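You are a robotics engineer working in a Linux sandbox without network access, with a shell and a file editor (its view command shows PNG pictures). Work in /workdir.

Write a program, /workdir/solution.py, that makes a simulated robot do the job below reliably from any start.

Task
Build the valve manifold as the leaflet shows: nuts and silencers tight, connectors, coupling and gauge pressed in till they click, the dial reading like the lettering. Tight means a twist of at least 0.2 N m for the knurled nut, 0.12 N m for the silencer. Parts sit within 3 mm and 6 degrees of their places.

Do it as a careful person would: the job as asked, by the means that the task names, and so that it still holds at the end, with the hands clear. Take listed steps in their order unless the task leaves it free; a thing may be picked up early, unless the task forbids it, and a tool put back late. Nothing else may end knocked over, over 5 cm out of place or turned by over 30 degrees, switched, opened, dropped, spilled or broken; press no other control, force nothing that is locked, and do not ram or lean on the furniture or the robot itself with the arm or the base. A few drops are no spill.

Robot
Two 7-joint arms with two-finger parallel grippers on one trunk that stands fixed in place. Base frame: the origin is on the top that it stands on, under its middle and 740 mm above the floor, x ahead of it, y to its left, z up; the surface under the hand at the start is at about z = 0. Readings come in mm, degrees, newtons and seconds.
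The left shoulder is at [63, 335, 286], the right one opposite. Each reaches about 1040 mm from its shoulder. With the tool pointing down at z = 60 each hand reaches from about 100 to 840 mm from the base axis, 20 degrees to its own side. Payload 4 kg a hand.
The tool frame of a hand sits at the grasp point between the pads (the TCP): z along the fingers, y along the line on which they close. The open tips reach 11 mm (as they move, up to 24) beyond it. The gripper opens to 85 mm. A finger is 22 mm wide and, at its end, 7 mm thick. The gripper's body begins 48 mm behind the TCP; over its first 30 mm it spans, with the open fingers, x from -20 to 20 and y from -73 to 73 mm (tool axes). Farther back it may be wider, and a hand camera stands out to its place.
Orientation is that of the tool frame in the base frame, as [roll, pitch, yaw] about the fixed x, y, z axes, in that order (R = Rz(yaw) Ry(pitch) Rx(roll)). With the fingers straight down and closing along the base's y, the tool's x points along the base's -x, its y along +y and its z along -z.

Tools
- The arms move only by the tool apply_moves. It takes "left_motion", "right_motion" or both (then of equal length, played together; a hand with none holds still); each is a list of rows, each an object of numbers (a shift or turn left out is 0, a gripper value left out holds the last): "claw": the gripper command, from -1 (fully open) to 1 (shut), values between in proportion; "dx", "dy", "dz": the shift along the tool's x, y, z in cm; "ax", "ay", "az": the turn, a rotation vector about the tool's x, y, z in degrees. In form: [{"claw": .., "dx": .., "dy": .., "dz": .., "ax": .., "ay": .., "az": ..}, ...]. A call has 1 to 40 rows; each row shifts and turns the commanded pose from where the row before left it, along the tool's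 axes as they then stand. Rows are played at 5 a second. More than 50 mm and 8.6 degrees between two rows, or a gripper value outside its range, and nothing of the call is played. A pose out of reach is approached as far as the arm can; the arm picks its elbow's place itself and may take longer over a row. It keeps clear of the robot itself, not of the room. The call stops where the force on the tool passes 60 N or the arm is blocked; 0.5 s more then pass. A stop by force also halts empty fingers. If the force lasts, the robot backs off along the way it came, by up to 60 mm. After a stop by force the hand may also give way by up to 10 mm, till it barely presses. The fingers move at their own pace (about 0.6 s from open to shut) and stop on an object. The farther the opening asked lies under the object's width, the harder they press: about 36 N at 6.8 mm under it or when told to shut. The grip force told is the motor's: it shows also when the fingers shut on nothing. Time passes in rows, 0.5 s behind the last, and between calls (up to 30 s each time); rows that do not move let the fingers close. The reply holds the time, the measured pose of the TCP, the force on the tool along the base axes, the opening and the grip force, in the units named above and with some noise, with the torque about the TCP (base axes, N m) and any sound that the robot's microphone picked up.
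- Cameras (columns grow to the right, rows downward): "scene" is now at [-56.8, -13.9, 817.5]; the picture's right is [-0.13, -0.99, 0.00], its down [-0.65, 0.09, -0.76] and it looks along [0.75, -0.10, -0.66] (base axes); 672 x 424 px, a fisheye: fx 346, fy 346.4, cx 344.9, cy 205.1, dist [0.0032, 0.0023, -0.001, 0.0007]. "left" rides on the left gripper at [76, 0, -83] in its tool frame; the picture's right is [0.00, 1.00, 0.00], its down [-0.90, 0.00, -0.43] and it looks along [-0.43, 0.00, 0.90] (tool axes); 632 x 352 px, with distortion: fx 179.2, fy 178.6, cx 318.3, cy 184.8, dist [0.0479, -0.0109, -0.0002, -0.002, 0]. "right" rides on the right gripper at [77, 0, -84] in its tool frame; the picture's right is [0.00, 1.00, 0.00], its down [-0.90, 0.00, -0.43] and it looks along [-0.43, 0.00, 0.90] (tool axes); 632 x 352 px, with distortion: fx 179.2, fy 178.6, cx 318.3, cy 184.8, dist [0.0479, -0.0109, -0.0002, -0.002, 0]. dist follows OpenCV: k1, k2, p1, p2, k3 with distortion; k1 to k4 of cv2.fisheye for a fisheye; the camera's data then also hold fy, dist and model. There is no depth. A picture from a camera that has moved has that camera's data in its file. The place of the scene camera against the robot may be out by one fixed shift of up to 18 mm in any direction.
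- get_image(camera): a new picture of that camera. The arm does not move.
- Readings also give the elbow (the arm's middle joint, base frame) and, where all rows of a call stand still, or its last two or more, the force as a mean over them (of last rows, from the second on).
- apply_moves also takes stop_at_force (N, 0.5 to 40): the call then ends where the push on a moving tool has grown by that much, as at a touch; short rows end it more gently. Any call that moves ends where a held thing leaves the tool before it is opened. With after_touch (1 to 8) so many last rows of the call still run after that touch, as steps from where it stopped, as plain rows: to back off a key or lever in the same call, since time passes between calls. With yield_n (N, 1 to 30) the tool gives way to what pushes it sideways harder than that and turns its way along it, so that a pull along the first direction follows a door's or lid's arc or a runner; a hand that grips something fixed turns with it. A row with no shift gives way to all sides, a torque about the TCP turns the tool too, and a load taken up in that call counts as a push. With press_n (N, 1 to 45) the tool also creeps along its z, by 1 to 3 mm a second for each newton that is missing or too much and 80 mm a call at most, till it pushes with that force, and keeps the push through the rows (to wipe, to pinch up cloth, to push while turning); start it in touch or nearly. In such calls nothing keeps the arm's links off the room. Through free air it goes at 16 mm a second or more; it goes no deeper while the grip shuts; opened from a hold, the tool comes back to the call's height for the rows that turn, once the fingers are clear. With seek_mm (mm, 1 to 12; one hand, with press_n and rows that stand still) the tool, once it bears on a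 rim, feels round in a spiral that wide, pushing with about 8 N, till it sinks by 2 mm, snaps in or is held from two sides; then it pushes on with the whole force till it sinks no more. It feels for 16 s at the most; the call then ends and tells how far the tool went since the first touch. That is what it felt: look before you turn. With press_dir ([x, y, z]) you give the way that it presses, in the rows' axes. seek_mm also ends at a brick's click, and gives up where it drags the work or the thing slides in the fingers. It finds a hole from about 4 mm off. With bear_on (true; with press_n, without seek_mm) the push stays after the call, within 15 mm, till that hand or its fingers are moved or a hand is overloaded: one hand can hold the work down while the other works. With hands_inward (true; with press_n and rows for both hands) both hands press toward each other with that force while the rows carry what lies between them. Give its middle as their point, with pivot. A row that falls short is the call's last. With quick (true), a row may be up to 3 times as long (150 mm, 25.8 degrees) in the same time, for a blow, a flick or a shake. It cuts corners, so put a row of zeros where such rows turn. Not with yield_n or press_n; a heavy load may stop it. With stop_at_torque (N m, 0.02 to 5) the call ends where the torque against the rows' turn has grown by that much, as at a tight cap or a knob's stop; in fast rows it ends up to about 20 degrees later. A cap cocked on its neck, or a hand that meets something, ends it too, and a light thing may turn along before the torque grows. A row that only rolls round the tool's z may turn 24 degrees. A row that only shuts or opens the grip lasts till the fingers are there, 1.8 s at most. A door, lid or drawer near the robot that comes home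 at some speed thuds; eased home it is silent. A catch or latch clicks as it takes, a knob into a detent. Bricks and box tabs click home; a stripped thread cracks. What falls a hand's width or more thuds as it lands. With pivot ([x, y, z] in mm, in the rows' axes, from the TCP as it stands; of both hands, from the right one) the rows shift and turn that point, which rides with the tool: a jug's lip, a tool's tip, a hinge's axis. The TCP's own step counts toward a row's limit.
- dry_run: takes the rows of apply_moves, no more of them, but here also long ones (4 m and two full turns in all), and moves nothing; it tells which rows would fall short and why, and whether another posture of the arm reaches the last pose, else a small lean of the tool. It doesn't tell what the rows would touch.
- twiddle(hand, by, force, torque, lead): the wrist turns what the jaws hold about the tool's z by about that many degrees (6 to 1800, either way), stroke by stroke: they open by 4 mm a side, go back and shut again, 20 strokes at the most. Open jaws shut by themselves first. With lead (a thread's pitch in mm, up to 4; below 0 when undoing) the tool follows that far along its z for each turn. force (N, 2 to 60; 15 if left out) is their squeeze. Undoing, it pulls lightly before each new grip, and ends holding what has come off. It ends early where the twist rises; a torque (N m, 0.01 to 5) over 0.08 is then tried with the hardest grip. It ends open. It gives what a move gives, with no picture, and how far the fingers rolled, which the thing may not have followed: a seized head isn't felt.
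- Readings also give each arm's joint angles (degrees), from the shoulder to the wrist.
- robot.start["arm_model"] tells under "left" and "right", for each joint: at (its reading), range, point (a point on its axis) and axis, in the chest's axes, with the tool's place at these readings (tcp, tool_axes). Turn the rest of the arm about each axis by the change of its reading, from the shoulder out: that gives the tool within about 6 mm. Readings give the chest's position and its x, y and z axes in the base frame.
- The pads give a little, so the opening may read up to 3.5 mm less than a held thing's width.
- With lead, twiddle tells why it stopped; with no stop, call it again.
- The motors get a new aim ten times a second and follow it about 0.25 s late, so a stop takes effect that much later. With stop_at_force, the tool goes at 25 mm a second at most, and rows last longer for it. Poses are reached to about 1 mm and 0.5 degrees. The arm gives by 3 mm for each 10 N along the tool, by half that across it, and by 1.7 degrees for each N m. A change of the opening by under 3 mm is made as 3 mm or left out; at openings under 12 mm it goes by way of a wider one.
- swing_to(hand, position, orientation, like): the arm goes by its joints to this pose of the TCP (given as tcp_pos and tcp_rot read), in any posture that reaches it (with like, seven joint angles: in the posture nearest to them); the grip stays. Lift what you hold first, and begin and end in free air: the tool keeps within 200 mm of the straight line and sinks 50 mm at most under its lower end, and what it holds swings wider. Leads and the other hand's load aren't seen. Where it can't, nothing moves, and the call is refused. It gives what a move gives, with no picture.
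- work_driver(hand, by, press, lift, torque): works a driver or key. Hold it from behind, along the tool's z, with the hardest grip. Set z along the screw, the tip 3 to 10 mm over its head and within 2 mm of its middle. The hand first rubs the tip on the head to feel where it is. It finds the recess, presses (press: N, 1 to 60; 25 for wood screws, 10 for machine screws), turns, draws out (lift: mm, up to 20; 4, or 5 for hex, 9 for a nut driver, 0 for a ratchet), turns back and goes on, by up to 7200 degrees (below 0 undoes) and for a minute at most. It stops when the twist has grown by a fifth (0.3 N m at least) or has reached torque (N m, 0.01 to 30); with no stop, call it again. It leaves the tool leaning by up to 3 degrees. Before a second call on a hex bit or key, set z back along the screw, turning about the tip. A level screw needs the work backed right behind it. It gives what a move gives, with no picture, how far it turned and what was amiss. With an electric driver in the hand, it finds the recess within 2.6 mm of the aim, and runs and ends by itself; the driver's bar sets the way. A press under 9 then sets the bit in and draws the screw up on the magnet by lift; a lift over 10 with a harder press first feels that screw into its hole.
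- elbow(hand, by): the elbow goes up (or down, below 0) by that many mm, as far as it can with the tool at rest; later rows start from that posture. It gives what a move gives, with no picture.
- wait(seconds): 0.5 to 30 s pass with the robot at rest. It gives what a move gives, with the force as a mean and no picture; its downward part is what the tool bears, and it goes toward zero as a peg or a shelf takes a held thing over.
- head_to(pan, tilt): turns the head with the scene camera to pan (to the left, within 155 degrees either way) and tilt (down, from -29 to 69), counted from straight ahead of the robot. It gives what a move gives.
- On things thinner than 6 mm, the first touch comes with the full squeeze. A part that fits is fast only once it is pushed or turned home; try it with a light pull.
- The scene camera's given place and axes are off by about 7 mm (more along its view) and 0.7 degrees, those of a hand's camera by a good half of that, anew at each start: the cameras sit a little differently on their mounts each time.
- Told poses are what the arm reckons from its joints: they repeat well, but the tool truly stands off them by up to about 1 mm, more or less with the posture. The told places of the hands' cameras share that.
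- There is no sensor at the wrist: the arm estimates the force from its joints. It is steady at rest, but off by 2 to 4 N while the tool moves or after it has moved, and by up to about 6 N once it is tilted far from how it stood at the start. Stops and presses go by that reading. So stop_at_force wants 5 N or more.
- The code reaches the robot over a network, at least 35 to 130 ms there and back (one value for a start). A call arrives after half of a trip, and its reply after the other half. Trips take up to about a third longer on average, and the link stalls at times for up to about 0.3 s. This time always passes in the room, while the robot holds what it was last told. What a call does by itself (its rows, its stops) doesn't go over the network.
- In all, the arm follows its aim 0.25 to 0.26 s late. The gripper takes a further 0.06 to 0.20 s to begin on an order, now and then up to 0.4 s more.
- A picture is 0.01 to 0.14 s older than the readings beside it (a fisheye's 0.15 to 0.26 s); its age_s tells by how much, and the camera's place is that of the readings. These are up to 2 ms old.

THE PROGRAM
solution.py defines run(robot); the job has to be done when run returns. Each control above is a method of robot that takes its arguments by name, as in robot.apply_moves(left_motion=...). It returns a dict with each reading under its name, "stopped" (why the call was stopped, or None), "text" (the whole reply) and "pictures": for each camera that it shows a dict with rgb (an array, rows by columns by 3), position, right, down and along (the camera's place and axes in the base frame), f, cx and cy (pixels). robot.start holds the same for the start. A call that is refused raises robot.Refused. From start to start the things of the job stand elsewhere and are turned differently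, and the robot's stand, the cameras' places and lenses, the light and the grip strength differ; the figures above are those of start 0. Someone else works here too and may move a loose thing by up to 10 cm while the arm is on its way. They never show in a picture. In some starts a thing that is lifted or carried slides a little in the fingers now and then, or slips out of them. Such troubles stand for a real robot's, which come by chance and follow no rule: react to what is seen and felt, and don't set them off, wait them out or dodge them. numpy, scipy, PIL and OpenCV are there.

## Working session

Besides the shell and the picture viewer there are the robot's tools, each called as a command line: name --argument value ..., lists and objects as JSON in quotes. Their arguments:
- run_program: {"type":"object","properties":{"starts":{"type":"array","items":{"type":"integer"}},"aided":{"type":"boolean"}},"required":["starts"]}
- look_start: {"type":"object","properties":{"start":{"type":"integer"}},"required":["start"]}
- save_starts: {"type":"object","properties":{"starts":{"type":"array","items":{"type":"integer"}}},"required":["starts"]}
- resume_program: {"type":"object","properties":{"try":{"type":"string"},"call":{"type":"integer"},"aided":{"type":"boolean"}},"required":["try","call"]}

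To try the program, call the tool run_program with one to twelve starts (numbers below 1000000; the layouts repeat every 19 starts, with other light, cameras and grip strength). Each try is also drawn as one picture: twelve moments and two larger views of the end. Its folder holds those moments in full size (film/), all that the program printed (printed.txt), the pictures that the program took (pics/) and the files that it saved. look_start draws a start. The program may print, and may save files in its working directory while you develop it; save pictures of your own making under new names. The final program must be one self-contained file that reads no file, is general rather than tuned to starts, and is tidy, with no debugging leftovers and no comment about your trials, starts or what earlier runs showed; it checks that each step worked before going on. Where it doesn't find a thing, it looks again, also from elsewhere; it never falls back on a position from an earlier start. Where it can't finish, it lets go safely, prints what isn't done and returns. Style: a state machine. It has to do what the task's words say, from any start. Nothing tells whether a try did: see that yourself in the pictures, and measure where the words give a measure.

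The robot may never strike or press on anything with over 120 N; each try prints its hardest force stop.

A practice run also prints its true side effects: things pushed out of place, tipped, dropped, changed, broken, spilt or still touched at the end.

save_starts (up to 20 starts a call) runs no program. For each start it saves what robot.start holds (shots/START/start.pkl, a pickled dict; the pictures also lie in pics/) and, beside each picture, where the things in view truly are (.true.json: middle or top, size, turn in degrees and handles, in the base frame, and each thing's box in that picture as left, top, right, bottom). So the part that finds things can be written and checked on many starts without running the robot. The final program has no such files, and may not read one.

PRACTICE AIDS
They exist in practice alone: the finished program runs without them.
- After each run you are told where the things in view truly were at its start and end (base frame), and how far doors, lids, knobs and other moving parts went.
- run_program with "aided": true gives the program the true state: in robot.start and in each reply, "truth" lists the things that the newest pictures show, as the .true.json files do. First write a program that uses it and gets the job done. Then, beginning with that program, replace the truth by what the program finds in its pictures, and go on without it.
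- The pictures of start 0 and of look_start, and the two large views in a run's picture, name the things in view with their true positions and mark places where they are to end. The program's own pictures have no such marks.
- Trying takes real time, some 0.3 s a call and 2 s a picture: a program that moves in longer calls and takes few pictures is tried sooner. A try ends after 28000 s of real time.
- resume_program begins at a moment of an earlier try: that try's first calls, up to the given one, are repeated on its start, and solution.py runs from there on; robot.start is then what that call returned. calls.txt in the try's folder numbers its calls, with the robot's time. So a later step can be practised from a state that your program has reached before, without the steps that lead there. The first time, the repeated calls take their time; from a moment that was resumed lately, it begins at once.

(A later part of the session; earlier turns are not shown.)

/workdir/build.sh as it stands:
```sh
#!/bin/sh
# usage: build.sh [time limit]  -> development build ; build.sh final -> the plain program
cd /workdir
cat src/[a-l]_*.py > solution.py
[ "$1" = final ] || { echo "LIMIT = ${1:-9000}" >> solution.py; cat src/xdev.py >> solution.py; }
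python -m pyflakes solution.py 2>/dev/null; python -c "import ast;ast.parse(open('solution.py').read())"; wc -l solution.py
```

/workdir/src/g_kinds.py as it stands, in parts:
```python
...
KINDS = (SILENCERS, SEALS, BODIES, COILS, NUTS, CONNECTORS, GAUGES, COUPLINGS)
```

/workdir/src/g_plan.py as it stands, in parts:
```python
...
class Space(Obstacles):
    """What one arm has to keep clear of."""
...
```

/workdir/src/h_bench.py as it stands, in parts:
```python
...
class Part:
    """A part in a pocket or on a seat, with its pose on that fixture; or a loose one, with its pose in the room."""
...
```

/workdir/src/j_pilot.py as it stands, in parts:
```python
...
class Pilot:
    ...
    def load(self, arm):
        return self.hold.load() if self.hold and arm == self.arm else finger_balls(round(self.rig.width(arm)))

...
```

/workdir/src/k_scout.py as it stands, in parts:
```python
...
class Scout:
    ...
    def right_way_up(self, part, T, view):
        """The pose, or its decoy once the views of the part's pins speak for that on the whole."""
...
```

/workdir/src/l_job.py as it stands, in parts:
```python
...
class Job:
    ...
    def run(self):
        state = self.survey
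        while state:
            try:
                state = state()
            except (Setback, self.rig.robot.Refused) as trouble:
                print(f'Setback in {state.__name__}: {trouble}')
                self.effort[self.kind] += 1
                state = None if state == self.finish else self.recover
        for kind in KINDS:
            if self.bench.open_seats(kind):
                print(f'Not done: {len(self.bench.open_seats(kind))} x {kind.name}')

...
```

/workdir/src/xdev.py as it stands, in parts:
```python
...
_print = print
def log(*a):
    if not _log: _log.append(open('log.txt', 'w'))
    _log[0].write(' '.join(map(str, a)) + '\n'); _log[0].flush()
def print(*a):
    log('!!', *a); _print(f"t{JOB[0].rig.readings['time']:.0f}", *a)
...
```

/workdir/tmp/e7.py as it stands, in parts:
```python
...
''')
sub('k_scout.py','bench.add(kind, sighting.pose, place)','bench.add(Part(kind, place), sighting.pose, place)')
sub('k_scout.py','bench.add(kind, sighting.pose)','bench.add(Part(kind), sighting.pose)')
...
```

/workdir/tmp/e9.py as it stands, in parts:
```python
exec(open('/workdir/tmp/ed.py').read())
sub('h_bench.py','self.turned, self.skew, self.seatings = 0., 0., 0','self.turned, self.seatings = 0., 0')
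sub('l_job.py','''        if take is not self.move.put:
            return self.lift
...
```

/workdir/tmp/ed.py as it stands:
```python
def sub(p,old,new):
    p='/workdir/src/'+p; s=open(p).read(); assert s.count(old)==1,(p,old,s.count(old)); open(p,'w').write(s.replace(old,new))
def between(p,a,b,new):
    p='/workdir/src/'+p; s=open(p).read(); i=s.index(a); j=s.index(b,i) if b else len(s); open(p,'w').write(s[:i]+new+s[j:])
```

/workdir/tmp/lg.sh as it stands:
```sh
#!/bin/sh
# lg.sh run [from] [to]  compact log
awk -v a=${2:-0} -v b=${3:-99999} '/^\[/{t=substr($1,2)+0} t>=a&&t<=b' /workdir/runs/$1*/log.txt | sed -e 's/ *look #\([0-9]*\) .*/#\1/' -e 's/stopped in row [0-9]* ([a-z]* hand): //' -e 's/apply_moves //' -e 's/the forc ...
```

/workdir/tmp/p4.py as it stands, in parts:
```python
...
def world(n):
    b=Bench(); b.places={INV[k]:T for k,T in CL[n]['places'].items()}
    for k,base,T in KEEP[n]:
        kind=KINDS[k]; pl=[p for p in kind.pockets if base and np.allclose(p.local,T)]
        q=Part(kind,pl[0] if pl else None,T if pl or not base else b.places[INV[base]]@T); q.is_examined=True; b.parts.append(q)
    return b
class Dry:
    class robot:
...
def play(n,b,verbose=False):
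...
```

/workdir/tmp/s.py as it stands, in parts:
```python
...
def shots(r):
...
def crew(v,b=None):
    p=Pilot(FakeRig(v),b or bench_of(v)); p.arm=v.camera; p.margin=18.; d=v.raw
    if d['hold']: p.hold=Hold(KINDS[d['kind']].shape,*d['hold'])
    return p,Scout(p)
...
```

run_program --starts '[77,80,81,83]'

```text
start 77: the program ran to its end; ended at 820 s after 397 calls; force stops 0; side effects: none; picture: runs/022_start77/film.png
truly, at the start (base frame, mm): valve manifold middle [204.0, -4.0, 49.0], turned -91.0 degrees; seal plate middle [189.0, 361.0, 31.0], turned -102.0 degrees; valve body middle [263.0, 346.0, 37.0], turned -102.0 degrees; solenoid coil middle [359.0, 325.0, 38.0], turned -102.0 degrees; seal plate middle [177.0, 301.0, 31.0], turned -102.0 degrees; valve body middle [250.0, 286.0, 37.0], turned -102.0 degrees; solenoid coil middle [346.0, 266.0, 38.0], turned -102.0 degrees; seal plate middle [164.0, 242.0, 31.0], turned -102.0 degrees; valve body middle [238.0, 226.0, 37.0], turned -102.0 degrees; solenoid coil middle [333.0, 206.0, 38.0], turned -102.0 degrees; knurled nut middle [172.0, -289.0, 29.0], turned 180.0 degrees; coil connector middle [238.0, -289.0, 31.0], turned -90.0 degrees; knurled nut middle [172.0, -350.0, 29.0], turned 180.0 degrees; coil connector middle [238.0, -350.0, 31.0], turned -90.0 degrees; knurled nut middle [172.0, -411.0, 29.0], turned 180.0 degrees; coil connector middle [238.0, -411.0, 31.0], turned -90.0 degrees
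truly, at the end (base frame, mm): valve manifold middle [204.0, -4.0, 49.0], turned -91.0 degrees; seal plate middle [227.0, 54.0, 30.0], turned -91.0 degrees; valve body middle [263.0, 346.0, 37.0], turned -102.0 degrees; solenoid coil middle [359.0, 325.0, 38.0], turned -102.0 degrees; seal plate middle [226.0, -62.0, 30.0], turned -91.0 degrees; valve body middle [250.0, 286.0, 37.0], turned -102.0 degrees; solenoid coil middle [346.0, 266.0, 38.0], turned -102.0 degrees; seal plate middle [227.0, -4.0, 30.0], turned -91.0 degrees; valve body middle [238.0, 226.0, 37.0], turned -102.0 degrees; solenoid coil middle [333.0, 206.0, 38.0], turned -102.0 degrees; knurled nut middle [172.0, -289.0, 29.0], turned 180.0 degrees; coil connector middle [238.0, -289.0, 31.0], turned -90.0 degrees; knurled nut middle [172.0, -350.0, 29.0], turned 180.0 degrees; coil connector middle [238.0, -350.0, 31.0], turned -90.0 degrees; knurled nut middle [172.0, -411.0, 29.0], turned 180.0 degrees; coil connector middle [238.0, -411.0, 31.0], turned -90.0 degrees
Traceback (most recent call last):
  File "solution.py", line 2755, in run
    try: JOB[0].run()
         ~~~~~~~~~~^^
  File "solution.py", line 2226, in run
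    state = state()
  File "solution.py", line 2699, in g
    r = f(self)
  File "solution.py", line 2349, in approach
    if self.sight_part():
       ~~~~~~~~~~~~~~~^^
  File "solution.py", line 2374, in sight_part
    T = self.scout.right_way_up(part, sighting.pose, self.views[-1])
  File "solution.py", line 2715, in g
    before = fn(self, a, None, None); r = f(self, *a, **k); fn(self, a, r, [before]); return r
                                          ~^^^^^^^^^^^^^^^
  File "solution.py", line 2099, in right_way_up
    return poses[faith < 0]
           ~~~~~^^^^^^^^^^^
TypeError: tuple indices must be integers or slices, not numpy.bool

start 80: the program ran to its end; ended at 668 s after 317 calls; force stops 0; side effects: none; picture: runs/022_start80/film.png
truly, at the start (base frame, mm): valve manifold middle [428.0, 308.0, 49.0], turned 5.0 degrees; seal plate middle [629.0, 613.0, 31.0], turned -137.0 degrees; valve body middle [680.0, 558.0, 37.0], turned -137.0 degrees; solenoid coil middle [747.0, 486.0, 38.0], turned -137.0 degrees; seal plate middle [584.0, 571.0, 31.0], turned -137.0 degrees; valve body middle [636.0, 516.0, 37.0], turned -137.0 degrees; solenoid coil middle [702.0, 444.0, 38.0], turned -137.0 degrees; seal plate middle [540.0, 529.0, 31.0], turned -137.0 degrees; valve body middle [591.0, 474.0, 37.0], turned -137.0 degrees; solenoid coil middle [658.0, 403.0, 38.0], turned -137.0 degrees; knurled nut middle [199.0, 157.0, 29.0], turned 138.0 degrees; coil connector middle [247.0, 113.0, 31.0], turned -132.0 degrees; knurled nut middle [158.0, 112.0, 29.0], turned 138.0 degrees; coil connector middle [374.0, 65.0, 12.0], turned 110.0 degrees; knurled nut middle [117.0, 67.0, 29.0], turned 138.0 degrees; coil connector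 middle [165.0, 22.0, 31.0], turned -132.0 degrees
truly, at the end (base frame, mm): valve manifold middle [428.0, 308.0, 49.0], turned 5.0 degrees; seal plate middle [368.0, 325.0, 30.0], turned 5.0 degrees; valve body middle [680.0, 558.0, 37.0], turned -137.0 degrees; solenoid coil middle [747.0, 486.0, 38.0], turned -137.0 degrees; seal plate middle [483.0, 335.0, 30.0], turned 5.0 degrees; valve body middle [636.0, 516.0, 37.0], turned -137.0 degrees; solenoid coil middle [702.0, 444.0, 38.0], turned -137.0 degrees; seal plate middle [425.0, 330.0, 30.0], turned 5.0 degrees; valve body middle [591.0, 474.0, 37.0], turned -137.0 degrees; solenoid coil middle [658.0, 403.0, 38.0], turned -137.0 degrees; knurled nut middle [199.0, 157.0, 29.0], turned 138.0 degrees; coil connector middle [247.0, 113.0, 31.0], turned -132.0 degrees; knurled nut middle [158.0, 112.0, 29.0], turned 138.0 degrees; coil connector middle [374.0, 65.0, 12.0], turned 110.0 degrees; knurled nut middle [117.0, 67.0, 29.0], turned 138.0 degrees; coil connector middle [165.0, 22.0, 31.0], turned -132.0 degrees
Traceback (most recent call last):
  File "solution.py", line 2755, in run
    try: JOB[0].run()
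         ~~~~~~~~~~^^
  File "solution.py", line 2226, in run
    state = state()
  File "solution.py", line 2699, in g
    r = f(self)
  File "solution.py", line 2349, in approach
    if self.sight_part():
       ~~~~~~~~~~~~~~~^^
  File "solution.py", line 2374, in sight_part
    T = self.scout.right_way_up(part, sighting.pose, self.views[-1])
  File "solution.py", line 2715, in g
    before = fn(self, a, None, None); r = f(self, *a, **k); fn(self, a, r, [before]); return r
                                          ~^^^^^^^^^^^^^^^
  File "solution.py", line 2099, in right_way_up
    return poses[faith < 0]
           ~~~~~^^^^^^^^^^^
TypeError: tuple indices must be integers or slices, not numpy.bool

start 81: the program ran to its end; ended at 745 s after 322 calls; force stops 0; side effects: none; picture: runs/022_start81/film.png
truly, at the start (base frame, mm): valve manifold middle [224.0, 46.0, 49.0], turned -128.0 degrees; seal plate middle [184.0, 464.0, 31.0], turned -94.0 degrees; valve body middle [259.0, 459.0, 37.0], turned -94.0 degrees; solenoid coil middle [357.0, 453.0, 38.0], turned -94.0 degrees; seal plate middle [181.0, 403.0, 31.0], turned -94.0 degrees; valve body middle [255.0, 398.0, 37.0], turned -94.0 degrees; solenoid coil middle [353.0, 392.0, 38.0], turned -94.0 degrees; seal plate middle [177.0, 342.0, 31.0], turned -94.0 degrees; valve body middle [252.0, 337.0, 37.0], turned -94.0 degrees; solenoid coil middle [349.0, 331.0, 38.0], turned -94.0 degrees; knurled nut middle [172.0, -189.0, 29.0], turned 180.0 degrees; coil connector middle [238.0, -189.0, 31.0], turned -90.0 degrees; knurled nut middle [172.0, -250.0, 29.0], turned 180.0 degrees; coil connector middle [445.0, -202.0, 12.0], turned 123.0 degrees; knurled nut middle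 [172.0, -311.0, 29.0], turned 180.0 degrees; coil connector middle [445.0, -330.0, 12.0], turned -66.0 degrees
truly, at the end (base frame, mm): valve manifold middle [225.0, 46.0, 49.0], turned -129.0 degrees; seal plate middle [279.0, 78.0, 30.0], turned -129.0 degrees; valve body middle [259.0, 459.0, 37.0], turned -94.0 degrees; solenoid coil middle [357.0, 453.0, 38.0], turned -94.0 degrees; seal plate middle [243.0, 32.0, 30.0], turned -129.0 degrees; valve body middle [255.0, 398.0, 37.0], turned -94.0 degrees; solenoid coil middle [353.0, 392.0, 38.0], turned -94.0 degrees; seal plate middle [206.0, -14.0, 30.0], turned 51.0 degrees; valve body middle [252.0, 337.0, 37.0], turned -94.0 degrees; solenoid coil middle [349.0, 331.0, 38.0], turned -94.0 degrees; knurled nut middle [172.0, -189.0, 29.0], turned 180.0 degrees; coil connector middle [238.0, -189.0, 31.0], turned -90.0 degrees; knurled nut middle [172.0, -250.0, 29.0], turned 180.0 degrees; coil connector middle [445.0, -202.0, 12.0], turned 123.0 degrees; knurled nut middle [172.0, -311.0, 29.0], turned 180.0 degrees; silencer middle [180.0, -60.0, 42.0], turned -112.0 degrees
Traceback (most recent call last):
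  File "solution.py", line 2755, in run
    try: JOB[0].run()
         ~~~~~~~~~~^^
  File "solution.py", line 2226, in run
    state = state()
  File "solution.py", line 2699, in g
    r = f(self)
  File "solution.py", line 2349, in approach
    if self.sight_part():
       ~~~~~~~~~~~~~~~^^
  File "solution.py", line 2374, in sight_part
    T = self.scout.right_way_up(part, sighting.pose, self.views[-1])
  File "solution.py", line 2715, in g
    before = fn(self, a, None, None); r = f(self, *a, **k); fn(self, a, r, [before]); return r
                                          ~^^^^^^^^^^^^^^^
  File "solution.py", line 2099, in right_way_up
    return poses[faith < 0]
           ~~~~~^^^^^^^^^^^
TypeError: tuple indices must be integers or slices, not numpy.bool

start 83: the program ran to its end; ended at 844 s after 418 calls; force stops 0; side effects: none; picture: runs/022_start83/film.png
truly, at the start (base frame, mm): valve manifold middle [167.0, 17.0, 49.0], turned -72.0 degrees; seal plate middle [168.0, 404.0, 31.0], turned -86.0 degrees; valve body middle [243.0, 409.0, 37.0], turned -86.0 degrees; solenoid coil middle [340.0, 416.0, 38.0], turned -86.0 degrees; seal plate middle [172.0, 343.0, 31.0], turned -86.0 degrees; valve body middle [247.0, 348.0, 37.0], turned -86.0 degrees; solenoid coil middle [345.0, 355.0, 38.0], turned -86.0 degrees; seal plate middle [177.0, 282.0, 31.0], turned -86.0 degrees; valve body middle [251.0, 287.0, 37.0], turned -86.0 degrees; solenoid coil middle [349.0, 294.0, 38.0], turned -86.0 degrees; knurled nut middle [172.0, -189.0, 29.0], turned 180.0 degrees; coil connector middle [238.0, -189.0, 31.0], turned -90.0 degrees; knurled nut middle [172.0, -250.0, 29.0], turned 180.0 degrees; coil connector middle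 [447.0, -261.0, 12.0], turned -87.0 degrees; knurled nut middle [172.0, -311.0, 29.0], turned 180.0 degrees; coil connector middle [238.0, -311.0, 31.0], turned -90.0 degrees
truly, at the end (base frame, mm): valve manifold middle [167.0, 18.0, 49.0], turned -72.0 degrees; seal plate middle [189.0, 24.0, 30.0], turned -71.0 degrees; valve body middle [243.0, 409.0, 37.0], turned -86.0 degrees; solenoid coil middle [340.0, 416.0, 38.0], turned -86.0 degrees; seal plate middle [206.0, -31.0, 30.0], turned -72.0 degrees; valve body middle [247.0, 348.0, 37.0], turned -86.0 degrees; solenoid coil middle [345.0, 355.0, 38.0], turned -86.0 degrees; seal plate middle [170.0, 79.0, 30.0], turned -72.0 degrees; valve body middle [251.0, 287.0, 37.0], turned -86.0 degrees; solenoid coil middle [349.0, 294.0, 38.0], turned -86.0 degrees; knurled nut middle [172.0, -189.0, 29.0], turned 180.0 degrees; coil connector middle [238.0, -189.0, 31.0], turned -90.0 degrees; knurled nut middle [172.0, -250.0, 29.0], turned 180.0 degrees; coil connector middle [447.0, -261.0, 12.0], turned -87.0 degrees; knurled nut middle [172.0, -311.0, 29.0], turned 180.0 degrees; coil connector middle [238.0, -311.0, 31.0], turned -90.0 degrees
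t417 Setback in carry: stopped (right hand): the held thing left the tool; the commanded pose is now the measured one
Traceback (most recent call last):
  File "solution.py", line 2755, in run
    try: JOB[0].run()
         ~~~~~~~~~~^^
  File "solution.py", line 2226, in run
    state = state()
  File "solution.py", line 2699, in g
    r = f(self)
  File "solution.py", line 2349, in approach
    if self.sight_part():
       ~~~~~~~~~~~~~~~^^
  File "solution.py", line 2374, in sight_part
    T = self.scout.right_way_up(part, sighting.pose, self.views[-1])
  File "solution.py", line 2715, in g
    before = fn(self, a, None, None); r = f(self, *a, **k); fn(self, a, r, [before]); return r
                                          ~^^^^^^^^^^^^^^^
  File "solution.py", line 2099, in right_way_up
    return poses[faith < 0]
           ~~~~~^^^^^^^^^^^
TypeError: tuple indices must be integers or slices, not numpy.bool
```

```bash
cd /workdir; python - <<'E'
exec(open('tmp/ed.py').read())
sub('k_scout.py','return poses[faith < 0]','return T if faith >= 0 else poses[1]')
E
cat > tmp/m3.py <<'E'
exec(open('/workdir/tmp/s.py').read())
D=pickle.load(open('/workdir/tmp/mirror.pkl','rb')); RUN={}; out=[]
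for run,i,k,how,T,pk in D:
    if run not in RUN: RUN[run]=shots(run)
    v=RUN[run][i]; p,sc=crew(v); part=p.bench.parts[pk] if pk is not None else Part(KINDS[k]); t=time.time()
    R=sc.right_way_up(part,T,v)
    if R is not T: out.append((run[-3:],i,k,round(part.faith)))
print(len(D),out)
E
python tmp/m3.py; cat tmp/p4a.txt tmp/p4b.txt | sed 's/ arc(0, 168)//g' | cut -c1-170
```

```text
533 [('t76', 115, 5, 42), ('t76', 116, 5, 73), ('t76', 120, 5, 7), ('t76', 121, 5, 9), ('t76', 122, 5, 93), ('t76', 123, 5, 86), ('t76', 124, 5, 55), ('t76', 125, 5, 67), ('t76', 126, 5, 111), ('t76', 127, 5, 171), ('t76', 128, 5, 169), ('t76', 129, 5, 119), ('t76', 135, 5, 240), ('t76', 139, 5, 7), ('t76', 140, 5, 512), ('t76', 144, 5, 132)]
0 silen table l c105 w23 lean18^ sl0 op14 at[ 468. -297.   13.] | lean18^ sl0 op14 at[312. -13.  13.] 45s
0 silen table r c82 w23 lean3v sl0 op14 at[ 508. -472.   13.] | lean3v sl0 op14 at[227.   0.  13.] 27s
0 valve seat r c26 w52 lean0v sl0 op14 at[315. 144.  22.] | lean0v sl0 op14 at[ 319. -168.   32.] 36s
0 valve seat r c27 w52 lean0v sl0 op14 at[313. 205.  22.] | lean0v sl0 op14 at[ 377. -165.   32.] 41s
0 conne table r c82 w38 lean30v sl0 op14 at[ 184. -383.   12.] | lean30v sl0 op14 at[229.  -1.  12.] 6s
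0 total 233 moves 29 way 6777
5 conne table l c97 w38 lean0v sl0 op14 at[ 442. -213.   12.] | lean0v sl0 op14 at[507. 331.  12.] 27s
5 conne table l c100 w38 lean30v sl0 op14 at[ 453. -323.   12.] | lean30v sl0 op14 at[507. 331.  12.] 17s
5 coupl table r c100 w37 lean0v sl0 op14 at[ 307. -361.    9.] | lean0v sl0 op14 at[337. -55.   9.] 10s
5 total 96 moves 27 way 4886
6 seal  seat l c40 w42 lean0v sl0 op14 at[541. 506.  29.] | lean0v sl0 op14 at[461. 242.  32.] 15s
6 conne pocket r c114 w24 lean45^ sl0 op14 at[106. -31.  12.] | lean45v sl0 op14 at[166.  28.  25.] 2s
6 conne table l c133 w38 lean45^ sl0 op14 at[392.  48.  27.] | lean45v sl0 op14 at[310. 336.  12.] 3s
6 total 98 moves 25 way 6210
7 silen table l c144 w44 lean17^ sl12 op14 at[ 421. -165.   14.] | lean12v sl12 op14 at[340.  93.  13.] 15s
7 total 65 moves 23 way 4337
8 silen table l c170 w44 lean19^ sl12 op14 at[194. -57.  13.] | lean19^ sl12 op14 at[ 373. -160.   13.] 20s
8 conne table r c78 w38 lean15v sl0 op14 at[ 99. 146.  12.] | lean15v sl0 op14 at[ 261. -231.   12.] 6s
8 coupl table l c117 w37 lean0^ sl0 op14 at[ 238. -104.    9.] | lean0^ sl0 op14 at[ 115. -143.    9.] 20s
8 total 109 moves 25 way 3989
9 silen table r c150 w44 lean12^ sl12 op14 at[ 455. -605.   13.] | lean12v sl12 op14 at[ 392. -127.   13.] 4s
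9 valve seat r c30 w52 lean0^ sl0 op14 at[277.  64.  22.] | lean0v sl0 op14 at[ 302. -230.   32.] 24s
9 gauge table r c70 w40 lean45^ sl0 op14 at[ 538. -500.   25.] | lean45v sl0 op14 at[ 400. -334.   20.] 9s
9 coupling search 0s []
9 total 90 moves 23 way 4192
13 silen table l c105 w23 lean5^ sl3 op14 at[ 306. -107.   13.] | lean15^ sl15 op14 at[ 188. -247.   13.] 89s
13 silen table l c178 w44 lean32^ sl12 op14 at[390.  45.  13.] | lean32^ sl12 op14 at[ 188. -247.   13.] 66s
13 conne table l c112 w36 lean0^ sl0 op14 at[353.  76.  12.] | lean0^ sl0 op14 at[ 111. -147.   12.] 11s
13 coupl table l c121 w37 lean0^ sl0 op14 at[141.  -0.   9.] | lean15v sl0 op14 at[ 220. -226.    9.] 14s
13 total 288 moves 28 way 6663
14 silen table r c126 w23 lean13v sl4 op14 at[ 269. -548.   13.] | lean12v sl0 op14 at[147. -40.  13.] 4s
14 gauge pocket r c119 w40 lean41v sl30 op14 at[ 475. -351.   20.] | lean60^ sl0 op14 at[ 409. -411.   25.] 3s
14 total 74 moves 24 way 4943
15 silen table l c116 w23 lean24^ sl7 op14 at[ 267. -101.   25.] | lean48^ sl0 op14 at[273. 288.  13.] 27s
15 silen table l c155 w44 lean19v sl12 op14 at[291. 146.  13.] | lean12^ sl12 op14 at[273. 312.  13.] 14s
15 conne table l c116 w36 lean0^ sl0 op14 at[151. -22.  12.] | lean0^ sl0 op14 at[ 111. -147.   12.] 18s
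15 gauge table l c67 w40 lean45^ sl0 op14 at[400. -77.  25.] | lean45v sl0 op14 at[ 135. -143.   20.] 33s
15 total 163 moves 30 way 5633
16 silen table r c127 w23 lean15^ sl15 op7 at[ 487. -253.   13.] | lean3^ sl0 op14 at[ 400. -113.   13.] 8s
16 total 61 moves 21 way 3994
17 silen table l c97 w23 lean12^ sl0 op14 at[ 226. -410.   13.] | lean12^ sl0 op14 at[373. -92.  13.] 11s
17 knurl seat l c27 w25 lean15v sl0 op14 at[ 174. -310.   22.] | lean15v sl0 op14 at[256.  31.  86.] 15s
17 conne table l c57 w38 lean0^ sl0 op14 at[ 274. -121.   12.] | lean0v sl0 op14 at[251. -73.  12.] 13s
17 total 93 moves 25 way 4672
18 silen drag l c29 w0 lean0v sl0 op0 arcNone at[124.  28.  13.] | lean0v sl0 op0 arcNone at[116. -16.  13.] 5s
18 silen table l c93 w23 lean33v sl0 op14 at[116. -16.  13.] | lean33v sl0 op14 at[ 173. -140.   13.] 14s
18 conne table l c91 w36 lean0^ sl0 op14 at[334. 139.  12.] | lean0^ sl0 op14 at[407. 471.  12.] 19s
18 total 100 moves 25 way 4761
```

```bash
cd /workdir; for s in 77 83; do echo == $s; W=200 tmp/lg.sh 022_start$s 100 620 | grep -v "^\[[0-9]*s \(verify\|release\)" | cut -c1-210; done
```

```text
== 77
[108s examine|#12|#13| identify silencer c2.4 m0.90 M3.35 p[196.8 -452.5 12.3] yaw77.9 tilt102.6| add silencer p[196.8 -452.5 12.3] yaw77.9 tilt102.6 loose
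[147s examine|#14|#15| identify silencer c2.3 m0.95 M3.30 p[221.8 -179.3 13.3] yaw79.9 tilt102.0| add silencer p[221.8 -179.3 13.3] yaw79.9 tilt102.0 loose
[162s choose| PLAN left c98 w23 pocket | lean42v sl0 op14 at[222. -179. 13.] | lean60^ sl0 op14 at[308. -290. 25.] cpu2
[162s approach|#16| seek plate m0.45 d[3.4 -0.6 0.3]|#17|#18|#19| calibrate n4 [3.7 4.9 -6.1 -0.2 -0.2 0.2]| adjust [3.8 5.2 -6.2 -0.1 -0.2 0.2]|#20| part c2.5 m0.96 [0.2 -0.2 1.1 0 -0.2 0 ]|#21| part
[213s grasp| feel short-1.4 miss[-0.5 -0.1] | grip 22.2
[223s carry|#22| hold [-0.3 -0.1 -0.1 0.1 -0.2 0. ] | refit tings m0.97 d[-1.7 1.1 0. ]
[234s insert|#23| hold [0.1 -0.1 0.1 -0.2 0.5 0 ] | feel short1.5 miss[0.3 0 ] h-1.0
[245s choose| PLAN left c25 w23 seat | lean0v sl0 op14 at[310. -289. 22.] | lean0v sl0 op14 arc[-72, 48] at[233. -115. 28.] cpu1
[245s approach|#25| refit tings m0.95 d[1.4 -1.2 0 ]| part c2.0 m0.87 [0.4 0.8 0 0 0 0 ]|#26| part c2.3 m0.89 [0.8 0.2 0 0 0 -0.3]
[259s grasp| feel short-0.3 miss[-0.1 0. ] | grip 22.6
[268s carry|#27| hold [0 0.2 0. -0.3 -0.5 0 ] 
[272s insert|#28| hold [0.2 0.1 0.1 -0.3 0.1 0 ] | c119 z60.1 w22.6 stop:force | feel short6.9 miss[-0.5 0.4] h5.3
[278s tighten| c153 twiddle  z54.6 w34.3 | c155 twiddle  z54.8 w34.3 | c157 twiddle  z55.8 w33.5 | c159 twiddle  z54.7 w34.3 stop:the twist at the wrist rose to the torque asked for 
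[408s choose| PLAN left c170 w44 table | lean33^ sl13 op14 at[197. -452. 12.] | lean19^ sl12 op14 at[360. 53. 13.] cpu9
[408s approach|#30| part c2.4 m0.91 [-0.7 0.5 1.6 0. 0. 0. ]|#31| part c2.5 m0.90 [-0.1 0.1 0.2 0.4 0.3 0.1]
[425s grasp| feel short-0.6 miss[0.2 -0.9] | grip 44.1
[436s carry|#32| hold [-0.4 -0.2 -0.1 0.3 0 0 ] 
[442s insert|#33| hold [-0.2 -0.3 -0.1 -0.2 0 0. ] | feel short0.8 miss[0.8 0.5] h-0.8
[455s choose| PLAN left c64 w23 pocket | lean42v sl0 op14 at[360. 53. 13.] | lean60^ sl0 op14 at[309. -290. 25.] cpu1
[455s approach|#35| part c0.0 m0.27 [0. -0.1 0.2 0 1.4 0.3]| identify silencer c2.5 m0.95 M3.51 p[348.5 51.1 13. ] yaw8.7 tilt101.4
[464s choose| PLAN left c85 w23 pocket | lean57^ sl6 op14 at[348. 51. 13.] | lean45v sl0 op14 at[309. -290. 25.] cpu1
[464s approach|#36|#37| part c2.5 m0.92 [-0.7 -0.3 1.1 -0.1 0.5 0.1]
[479s grasp| feel short0.2 miss[0.2 0.5] | grip 22.2
[489s carry|#38| hold [1.4 -0.1 0.5 -0.6 -0.2 0. ] 
[505s insert|#39| hold [0.6 0.2 0.1 -0.1 0.2 0. ] | c216 z51.8 w22.2 stop:force | feel short4.0 miss[0.5 0.3] h2.4
[517s choose| PLAN left c24 w23 seat | lean0^ sl0 op14 at[309. -290. 22.] | lean0v sl0 op14 arc[-48, 72] at[236. 106. 28.] cpu2
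[517s approach|#41| part c2.8 m0.97 [0.3 -0.2 0. 0 0. 0.1]|#42| part c2.8 m0.92 [0.2 0.1 0 0. 0 -0.2]
[530s grasp| feel short-0.1 miss[0.3 -0.1] | grip 22.6
[539s carry|#43| hold [0.4 -0.2 0.2 0.6 -0.4 0. ] 
[545s insert|#44| hold [0. -0.1 0. 0.5 -0.2 0. ] | c243 z60.0 w22.6 stop:force | feel short7.4 miss[-0.4 0.6] h5.3
[551s tighten| c274 twiddle  z55.1 w34.3 | c276 twiddle  z55.0 w34.3 | c278 twiddle  z54.9 w34.3 | c280 twiddle  z54.8 w34.3 stop:the twist at the wrist rose to the torque asked for 
== 83
[107s examine|#12|#13| identify silencer c2.4 m0.82 M3.18 p[419.8 -166. 13.3] yaw6.4 tilt102.0| add silencer p[419.8 -166. 13.3] yaw6.4 tilt102.0 loose
[148s choose| PLAN right c25 w23 seat | lean0^ sl0 op14 at[308. -251. 23.] | lean0^ sl0 op14 arc[-72, 48] at[230. -79. 28.] cpu2
[148s approach|#14| part c2.1 m0.73 [-0.5 0.2 0 0 0 0. ]|#15| part c2.2 m0.76 [0 -0.1 0 0 0 0.1]
[157s grasp| feel short-0.3 miss[-0.2 -0.4] | grip 22.6
[166s carry|#16| hold [0.3 -0.2 0.2 0. -1. 0 ] 
[169s insert|#17| hold [0. -0.4 0 0.4 0.1 0 ] | c71 z60.9 w22.6 stop:force | feel short8.2 miss[-0.2 -0.2] h6.2
[175s tighten| c105 twiddle  z55.8 w33.9 | c107 twiddle  z55.9 w34.3 | c109 twiddle  z55.6 w34.3 stop:the twist at the wrist rose to the torque asked for 
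[289s choose| PLAN right c145 w44 table | lean12v sl12 op14 at[420. -166. 13.] | lean12v sl12 op14 at[340. 73. 13.] cpu17
[289s approach|#19| part c2.0 m0.97 [0.1 0. -0.2 -0.2 0. 0 ]|#20| part c2.1 m0.96 [0 -0.2 0. -0.2 0 0 ]
[312s grasp| feel short-0.2 miss[-0.9 -0.2] | grip 44.1
[322s carry|#21| hold [-0.7 1. -0.1 -0.6 0. 0. ] 
[326s insert|#22| hold [-0.1 0.3 0.1 -0.4 0. 0. ] | feel short1.8 miss[0.5 0.2] h-0.2
[338s choose| PLAN right c71 w23 pocket | lean57^ sl0 op14 at[340. 73. 13.] | lean45v sl0 op14 at[309. -190. 25.] cpu1
[338s approach|#24| part c0.4 m0.51 [-1.2 0. -0.2 0. -0.7 -0.1]| identify silencer c2.4 m0.96 M3.37 p[350.9 72.3 13.3] yaw-9.6 tilt102.0
[349s choose| PLAN right c74 w23 pocket | lean57^ sl0 op14 at[351. 72. 13.] | lean45v sl0 op14 at[308. -251. 25.] cpu3
[349s approach|#25| part c2.4 m0.98 [-0.3 0. 0 0 1.1 0.2]|#26| part c2.6 m0.94 [-0.1 0 0. 0. -0.1 0 ]
[358s grasp| feel short-0.9 miss[-0.5 -0.1] | grip 22.6
[368s carry| REFUSED swing_to it found no way there; nothing moved|#27| hold [0.8 0 0.3 -0.4 -0.1 0. ] 
[379s insert|#28| hold [0.2 0 0 -0.2 0.3 0. ] | refit tings m0.77 d[0.4 -0.2 -0.1]| feel short0.2 miss[0.7 0.2] h-2.0
[390s choose| PLAN right c27 w23 seat | lean0v sl0 op14 at[309. -251. 23.] | lean0^ sl0 op14 arc[-48, 72] at[161. 132. 28.] cpu2
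[390s approach|#30| part c2.3 m0.81 [-0.2 -0.2 0 0 0. -0.1]|#31| part c2.1 m0.77 [-0.1 0. 0. 0 0. -0.2]
[404s grasp| feel short0.1 miss[0.2 0.1] | grip 22.2
[413s carry| c189 swing_to {} z162.6 w0.0 stop:stopped (right hand): the held thing left the tool; the commanded pose heard:thud |!! Setback in carry: stopped (right hand): the held thing left the too
[417s recover
[417s search|#32|#33| identify silencer c2.1 m0.86 M2.72 p[267.8 -42. 13.3] yaw-155.0 tilt102.0| identify silencer c0.7 m0.12 M0.61 p[317.3 -117.8 37.2] yaw-141.5 tilt164.9| identify silencer c0.8 m0.
[429s examine|#34|#35| identify silencer c2.2 m0.91 M2.97 p[267.7 -42.4 13.3] yaw-155.9 tilt102.0| add silencer p[267.7 -42.4 13.3] yaw-155.9 tilt102.0 loose
[442s choose| PLAN right c161 w44 table | lean12v sl12 op14 at[268. -42. 13.] | lean12^ sl12 op14 at[367. -52. 13.] cpu13
[442s approach|#36| part c2.3 m0.84 [-0.1 -0.8 0.2 -1.7 0. -0.4]|#37| part c2.4 m0.84 [0. -0.1 -0.1 -0.6 0. -0.1]
[464s grasp| feel short0.3 miss[0.8 0.3] | grip 44.1
[474s carry|#38| hold [-0.4 0.1 0. 0.7 0 -0.1] 
[476s insert|#39| hold [-0.6 0.1 -0.2 -0.2 0 0. ] | c224 z30.4 w44.1 stop:force | feel short1.5 miss[0.2 -0.3] h0.1
[488s choose| PLAN right c72 w23 pocket | lean57^ sl0 op14 at[367. -52. 13.] | lean45v sl0 op14 at[308. -190. 25.] cpu1
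[488s approach|#41| part c2.3 m0.97 [0.6 -0.2 0.8 0. 0.6 0.1]|#42| part c2.4 m0.96 [0. 0. 0 0 -0.3 -0.1]
[500s grasp| feel short-0.9 miss[0.2 -0.4] | grip 22.2
[509s carry| REFUSED swing_to it found no way there; nothing moved|#43| hold [-0.6 0. -0.1 1. -0.2 -0.1] 
[519s insert|#44| hold [0.3 -0.2 0.1 0.4 0.1 0 ] | feel short1.5 miss[-0.1 0.3] h-0.7
[530s choose| PLAN right c25 w23 seat | lean0^ sl0 op14 at[309. -191. 22.] | lean0^ sl0 op14 arc[-48, 72] at[161. 132. 28.] cpu1
[530s approach|#46| part c2.6 m0.76 [0.3 -0.4 0. 0. 0 0.1]|#47| part c2.7 m0.82 [-0.2 0.1 0 0. 0 0 ]
[539s grasp| feel short0.0 miss[0.2 0.1] | grip 22.6
[548s carry|#48| hold [0.3 -0.6 0.1 -0.3 -0.5 0. ] 
[551s insert|#49| hold [0 0.2 0 0.4 0.2 0 ] | c279 z60.1 w22.6 stop:force | feel short7.1 miss[0 0.2] h5.3
[557s tighten| c310 twiddle  z55.2 w34.3 | c312 twiddle  z55.2 w34.3 | c314 twiddle  z55.4 w34.3 | c316 twiddle  z55.9 w34.3 stop:the twist at the wrist rose to the torque asked for 
```

```bash
cd /workdir; cat > tmp/p5.py <<'E'
exec(open('/workdir/tmp/p4.py').read().split("if __name__")[0])
_r=Space.route; ST=collections.Counter()
def route(s,*a,**k):
    t=time.time(); r=_r(s,*a,**k); key=(s.arm,'no' if r is None else len(r)); ST[key]+=1; ST[key+('t',)]+=time.time()-t; return r
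Space.route=route
play(0,world(0),True); print(sorted((str(k),round(v,1)) for k,v in ST.items()))
E
OMP_NUM_THREADS=1 python tmp/p5.py | sed 's/ arc(0, 168)//g' | cut -c1-400
```

```text
0 silen table l c105 w23 lean18^ sl0 op14 at[ 468. -297.   13.] | lean18^ sl0 op14 at[312. -13.  13.] 31s
0 silen pocket l c71 w23 lean42v sl0 op14 at[312. -13.  13.] | lean60^ sl0 op14 at[ 360. -399.   25.] 1s
0 silen seat r c52 w23 lean0v sl0 op14 at[ 360. -399.   22.] | lean0^ sl0 op14 arc[-72, 48] at[ 429. -154.   28.] 2s
0 silen table r c82 w23 lean3v sl0 op14 at[ 508. -472.   13.] | lean3v sl0 op14 at[227.   0.  13.] 6s
0 silen pocket r c74 w23 lean42v sl0 op14 at[227.   0.  13.] | lean60^ sl0 op14 at[ 360. -399.   25.] 2s
0 silen seat r c68 w23 lean4^ sl0 op14 at[ 360. -399.   22.] | lean4^ sl0 op14 arc[-36, 84] at[ 208. -166.   28.] 1s
0 seal  seat r c38 w42 lean0v sl0 op14 at[235. 141.  29.] | lean0v sl0 op14 at[ 319. -168.   31.] 6s
0 seal  seat r c38 w42 lean0v sl0 op14 at[233. 202.  29.] | lean0v sl0 op14 at[ 377. -165.   32.] 3s
0 seal  seat r c43 w42 lean0v sl0 op14 at[231. 263.  29.] | lean0v sl0 op14 at[ 261. -171.   31.] 1s
0 valve seat r c26 w52 lean0v sl0 op14 at[315. 144.  22.] | lean0v sl0 op14 at[ 319. -168.   32.] 10s
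0 valve seat r c27 w52 lean0v sl0 op14 at[313. 205.  22.] | lean0v sl0 op14 at[ 377. -165.   32.] 7s
0 valve seat r c32 w52 lean0v sl0 op14 at[311. 266.  22.] | lean0v sl0 op14 at[ 261. -171.   32.] 3s
0 coil seat r c21 w30 lean0^ sl0 op14 at[423. 148.  22.] | lean0^ sl0 op14 at[ 377. -165.   54.] 7s
0 coil seat r c18 w30 lean0^ sl0 op14 at[421. 208.  22.] | lean0^ sl0 op14 at[ 319. -168.   54.] 2s
0 coil seat r c28 w30 lean0^ sl0 op14 at[419. 269.  22.] | lean0^ sl0 op14 at[ 261. -171.   54.] 1s
0 knurl seat l c49 w25 lean0v sl0 op14 at[ 224. -338.   22.] | lean0v sl0 op14 arc[0, 168] at[ 377. -165.   86.] 2s
0 knurl seat l c29 w25 lean15^ sl0 op14 at[ 223. -398.   22.] | lean15^ sl0 op14 at[ 261. -171.   86.] 2s
0 knurl seat l c9 w25 lean0v sl0 op14 arc[0, 168] at[ 261. -171.   86.] | lean0v sl0 op14 arc[0, 168] at[ 261. -171.   86.] 1s
0 knurl seat l c31 w25 lean30^ sl0 op14 at[ 223. -459.   22.] | lean30^ sl0 op14 at[ 319. -168.   86.] 1s
0 knurl seat l c9 w25 lean0v sl0 op14 arc[0, 168] at[ 319. -168.   86.] | lean0v sl0 op14 arc[0, 168] at[ 319. -168.   86.] 1s
0 conne seat r c45 w24 lean0v sl0 op14 at[ 296. -460.   22.] | lean0^ sl0 op14 at[ 379. -201.   66.] 0s
0 conne pocket r c41 w38 lean45^ sl0 op14 at[ 368. -500.   12.] | lean45v sl0 op14 at[ 296. -399.   22.] 1s
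0 conne seat r c18 w24 lean0v sl0 op14 at[ 296. -399.   22.] | lean0^ sl0 op14 at[ 321. -204.   66.] 0s
0 conne table r c82 w38 lean30v sl0 op14 at[ 184. -383.   12.] | lean30v sl0 op14 at[229.  -1.  12.] 4s
0 conne pocket r c42 w38 lean45^ sl0 op14 at[229.  -1.  12.] | lean45v sl0 op14 at[ 296. -399.   22.] 1s
0 conne seat r c23 w24 lean0v sl0 op14 at[ 296. -399.   22.] | lean0^ sl0 op14 at[ 263. -207.   66.] 0s
0 gauge seat r c25 w40 lean15v sl0 op14 at[ 424. -400.   22.] | lean15v sl0 op14 at[ 217. -225.   28.] 2s
0 coupl pocket r c51 w19 lean45v sl0 op14 at[ 243. -550.    9.] | lean45^ sl0 op14 at[ 360. -460.   22.] 1s
0 coupl seat r c13 w19 lean0v sl0 op14 at[ 360. -460.   22.] | lean0^ sl0 op14 at[ 427. -214.   28.] 3s
0 total 103 moves 29 way 6777
[("('left', 1)", 99), ("('left', 1, 't')", 1.1), ("('left', 2)", 30), ("('left', 2, 't')", 3.3), ("('left', 3)", 1), ("('left', 3, 't')", 0.3), ("('right', 1)", 185), ("('right', 1, 't')", 1.8), ("('right', 2)", 82), ("('right', 2, 't')", 4.9)]
```

```bash
cd /workdir; python - <<'E'
exec(open('tmp/ed.py').read())
sub('l_job.py','except (Setback, self.rig.robot.Refused) as trouble:','except Exception as trouble:')
sub('xdev.py','''        r = f(self)
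''','''        try: r = f(self)
        except (Setback, self.rig.robot.Refused): raise
        except Exception:
            log(traceback.format_exc()); _print('BUG', traceback.format_exc()[-300:]); raise
''')
E
./build.sh 3600
```

```text
2762 solution.py
```

run_program --starts '[77,80,81,83]'

```text
start 77: the program ran to its end; ended at 1953 s after 966 calls; force stops 0; side effects: none; picture: runs/023_start77/film.png
truly, at the start (base frame, mm): valve manifold middle [204.0, -4.0, 49.0], turned -91.0 degrees; seal plate middle [189.0, 361.0, 31.0], turned -102.0 degrees; valve body middle [263.0, 346.0, 37.0], turned -102.0 degrees; solenoid coil middle [359.0, 325.0, 38.0], turned -102.0 degrees; seal plate middle [177.0, 301.0, 31.0], turned -102.0 degrees; valve body middle [250.0, 286.0, 37.0], turned -102.0 degrees; solenoid coil middle [346.0, 266.0, 38.0], turned -102.0 degrees; seal plate middle [164.0, 242.0, 31.0], turned -102.0 degrees; valve body middle [238.0, 226.0, 37.0], turned -102.0 degrees; solenoid coil middle [333.0, 206.0, 38.0], turned -102.0 degrees; knurled nut middle [172.0, -289.0, 29.0], turned 180.0 degrees; coil connector middle [238.0, -289.0, 31.0], turned -90.0 degrees; knurled nut middle [172.0, -350.0, 29.0], turned 180.0 degrees; coil connector middle [238.0, -350.0, 31.0], turned -90.0 degrees; knurled nut middle [172.0, -411.0, 29.0], turned 180.0 degrees; coil connector middle [238.0, -411.0, 31.0], turned -90.0 degrees
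truly, at the end (base frame, mm): valve manifold middle [204.0, -4.0, 49.0], turned -91.0 degrees; valve body middle [221.0, 54.0, 46.0], turned -90.0 degrees; solenoid coil middle [210.0, -61.0, 70.0], turned -91.0 degrees; solenoid coil middle [211.0, -4.0, 70.0], turned -90.0 degrees; valve body middle [220.0, -62.0, 46.0], turned -91.0 degrees; solenoid coil middle [212.0, 54.0, 70.0], turned -90.0 degrees; knurled nut middle [226.0, -4.0, 92.0], turned 55.0 degrees; coil connector middle [182.0, -61.0, 76.0], turned -91.0 degrees; knurled nut middle [226.0, 54.0, 92.0], turned 91.0 degrees; coil connector middle [183.0, -4.0, 76.0], turned -90.0 degrees; knurled nut middle [225.0, -62.0, 92.0], turned -19.0 degrees; coil connector middle [184.0, 55.0, 76.0], turned -90.0 degrees; silencer middle [235.0, 107.0, 42.0], turned 155.0 degrees; silencer middle [232.0, -115.0, 42.0], turned 157.0 degrees; air coupling middle [172.0, -108.0, 34.0], turned 48.0 degrees; pressure gauge middle [175.0, 102.0, 34.0], turned -90.0 degrees

start 80: the program ran to its end; ended at 1916 s after 937 calls; force stops 0; side effects: none; picture: runs/023_start80/film.png
truly, at the start (base frame, mm): valve manifold middle [428.0, 308.0, 49.0], turned 5.0 degrees; seal plate middle [629.0, 613.0, 31.0], turned -137.0 degrees; valve body middle [680.0, 558.0, 37.0], turned -137.0 degrees; solenoid coil middle [747.0, 486.0, 38.0], turned -137.0 degrees; seal plate middle [584.0, 571.0, 31.0], turned -137.0 degrees; valve body middle [636.0, 516.0, 37.0], turned -137.0 degrees; solenoid coil middle [702.0, 444.0, 38.0], turned -137.0 degrees; seal plate middle [540.0, 529.0, 31.0], turned -137.0 degrees; valve body middle [591.0, 474.0, 37.0], turned -137.0 degrees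; solenoid coil middle [658.0, 403.0, 38.0], turned -137.0 degrees; knurled nut middle [199.0, 157.0, 29.0], turned 138.0 degrees; coil connector middle [247.0, 113.0, 31.0], turned -132.0 degrees; knurled nut middle [158.0, 112.0, 29.0], turned 138.0 degrees; coil connector middle [374.0, 65.0, 12.0], turned 110.0 degrees; knurled nut middle [117.0, 67.0, 29.0], turned 138.0 degrees; coil connector middle [165.0, 22.0, 31.0], turned -132.0 degrees
truly, at the end (base frame, mm): valve manifold middle [427.0, 308.0, 49.0], turned 5.0 degrees; valve body middle [483.0, 330.0, 46.0], turned 4.0 degrees; solenoid coil middle [369.0, 311.0, 70.0], turned 5.0 degrees; seal plate middle [483.0, 335.0, 30.0], turned 4.0 degrees; valve body middle [426.0, 326.0, 46.0], turned 4.0 degrees; solenoid coil middle [427.0, 316.0, 70.0], turned 5.0 degrees; valve body middle [368.0, 320.0, 46.0], turned 5.0 degrees; solenoid coil middle [484.0, 321.0, 70.0], turned 5.0 degrees; knurled nut middle [483.0, 335.0, 92.0], turned 180.0 degrees; coil connector middle [487.0, 293.0, 76.0], turned 5.0 degrees; knurled nut middle [426.0, 330.0, 92.0], turned -168.0 degrees; coil connector middle [430.0, 288.0, 76.0], turned 5.0 degrees; knurled nut middle [368.0, 325.0, 92.0], turned 140.0 degrees; coil connector middle [372.0, 283.0, 76.0], turned 5.0 degrees; silencer middle [314.0, 329.0, 42.0], turned 62.0 degrees; air coupling middle [535.0, 288.0, 34.0], turned 163.0 degrees

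start 81: the program ran to its end; ended at 1911 s after 895 calls; force stops 0; side effects: none; picture: runs/023_start81/film.png
truly, at the start (base frame, mm): valve manifold middle [224.0, 46.0, 49.0], turned -128.0 degrees; seal plate middle [184.0, 464.0, 31.0], turned -94.0 degrees; valve body middle [259.0, 459.0, 37.0], turned -94.0 degrees; solenoid coil middle [357.0, 453.0, 38.0], turned -94.0 degrees; seal plate middle [181.0, 403.0, 31.0], turned -94.0 degrees; valve body middle [255.0, 398.0, 37.0], turned -94.0 degrees; solenoid coil middle [353.0, 392.0, 38.0], turned -94.0 degrees; seal plate middle [177.0, 342.0, 31.0], turned -94.0 degrees; valve body middle [252.0, 337.0, 37.0], turned -94.0 degrees; solenoid coil middle [349.0, 331.0, 38.0], turned -94.0 degrees; knurled nut middle [172.0, -189.0, 29.0], turned 180.0 degrees; coil connector middle [238.0, -189.0, 31.0], turned -90.0 degrees; knurled nut middle [172.0, -250.0, 29.0], turned 180.0 degrees; coil connector middle [445.0, -202.0, 12.0], turned 123.0 degrees; knurled nut middle [172.0, -311.0, 29.0], turned 180.0 degrees; coil connector middle [445.0, -330.0, 12.0], turned -66.0 degrees
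truly, at the end (base frame, mm): valve manifold middle [222.0, 46.0, 49.0], turned -129.0 degrees; solenoid coil middle [264.0, 86.0, 70.0], turned -129.0 degrees; solenoid coil middle [228.0, 42.0, 70.0], turned -129.0 degrees; solenoid coil middle [192.0, -3.0, 70.0], turned -129.0 degrees; knurled nut middle [239.0, 32.0, 92.0], turned 130.0 degrees; coil connector middle [170.0, 14.0, 76.0], turned -129.0 degrees; knurled nut middle [203.0, -13.0, 92.0], turned -101.0 degrees; coil connector middle [207.0, 60.0, 76.0], turned -129.0 degrees; knurled nut middle [276.0, 78.0, 92.0], turned 106.0 degrees; coil connector middle [243.0, 104.0, 76.0], turned -129.0 degrees; silencer middle [176.0, -59.0, 42.0], turned 163.0 degrees; silencer middle [315.0, 114.0, 42.0], turned -96.0 degrees; air coupling middle [313.0, -359.0, 10.0], turned -162.0 degrees; pressure gauge middle [439.0, -265.0, 20.0], turned -94.0 degrees; orange t-shirt middle [153.0, -741.0, 32.0], its own corners (two of the hem, then the upper outer ends) [[74.0, -745.0, 1.0], [146.0, -737.0, 1.0], [202.0, -839.0, 1.0], [98.0, -664.0, 1.0]], the middle of its top edge [237.0, -763.0, 5.0], 20% lying open; valve stack board middle [278.0, 396.0, 15.0], turned -94.0 degrees
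t1911 Not done: 1 x gauge
t1911 Not done: 1 x coupling

start 83: the program ran to its end; ended at 1903 s after 962 calls; force stops 0; side effects: none; picture: runs/023_start83/film.png
truly, at the start (base frame, mm): valve manifold middle [167.0, 17.0, 49.0], turned -72.0 degrees; seal plate middle [168.0, 404.0, 31.0], turned -86.0 degrees; valve body middle [243.0, 409.0, 37.0], turned -86.0 degrees; solenoid coil middle [340.0, 416.0, 38.0], turned -86.0 degrees; seal plate middle [172.0, 343.0, 31.0], turned -86.0 degrees; valve body middle [247.0, 348.0, 37.0], turned -86.0 degrees; solenoid coil middle [345.0, 355.0, 38.0], turned -86.0 degrees; seal plate middle [177.0, 282.0, 31.0], turned -86.0 degrees; valve body middle [251.0, 287.0, 37.0], turned -86.0 degrees; solenoid coil middle [349.0, 294.0, 38.0], turned -86.0 degrees; knurled nut middle [172.0, -189.0, 29.0], turned 180.0 degrees; coil connector middle [238.0, -189.0, 31.0], turned -90.0 degrees; knurled nut middle [172.0, -250.0, 29.0], turned 180.0 degrees; coil connector middle [447.0, -261.0, 12.0], turned -87.0 degrees; knurled nut middle [172.0, -311.0, 29.0], turned 180.0 degrees; coil connector middle [238.0, -311.0, 31.0], turned -90.0 degrees
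truly, at the end (base frame, mm): valve manifold middle [167.0, 17.0, 49.0], turned -72.0 degrees; solenoid coil middle [156.0, 75.0, 70.0], turned -72.0 degrees; solenoid coil middle [192.0, -36.0, 70.0], turned -72.0 degrees; solenoid coil middle [174.0, 19.0, 70.0], turned -72.0 degrees; knurled nut middle [206.0, -31.0, 92.0], turned 120.0 degrees; coil connector middle [166.0, -45.0, 76.0], turned -72.0 degrees; knurled nut middle [188.0, 24.0, 92.0], turned -19.0 degrees; coil connector middle [130.0, 66.0, 76.0], turned -72.0 degrees; knurled nut middle [170.0, 79.0, 92.0], turned 133.0 degrees; coil connector middle [147.0, 10.0, 76.0], turned -72.0 degrees; silencer middle [161.0, 132.0, 42.0], turned 153.0 degrees; silencer middle [230.0, -79.0, 42.0], turned 171.0 degrees; air coupling middle [171.0, -92.0, 34.0], turned 153.0 degrees; pressure gauge middle [106.0, 108.0, 34.0], turned -72.0 degrees; orange t-shirt middle [153.0, -741.0, 32.0], its own corners (two of the hem, then the upper outer ends) [[74.0, -745.0, 1.0], [146.0, -737.0, 1.0], [202.0, -839.0, 1.0], [98.0, -664.0, 1.0]], the middle of its top edge [237.0, -763.0, 5.0], 20% lying open
```

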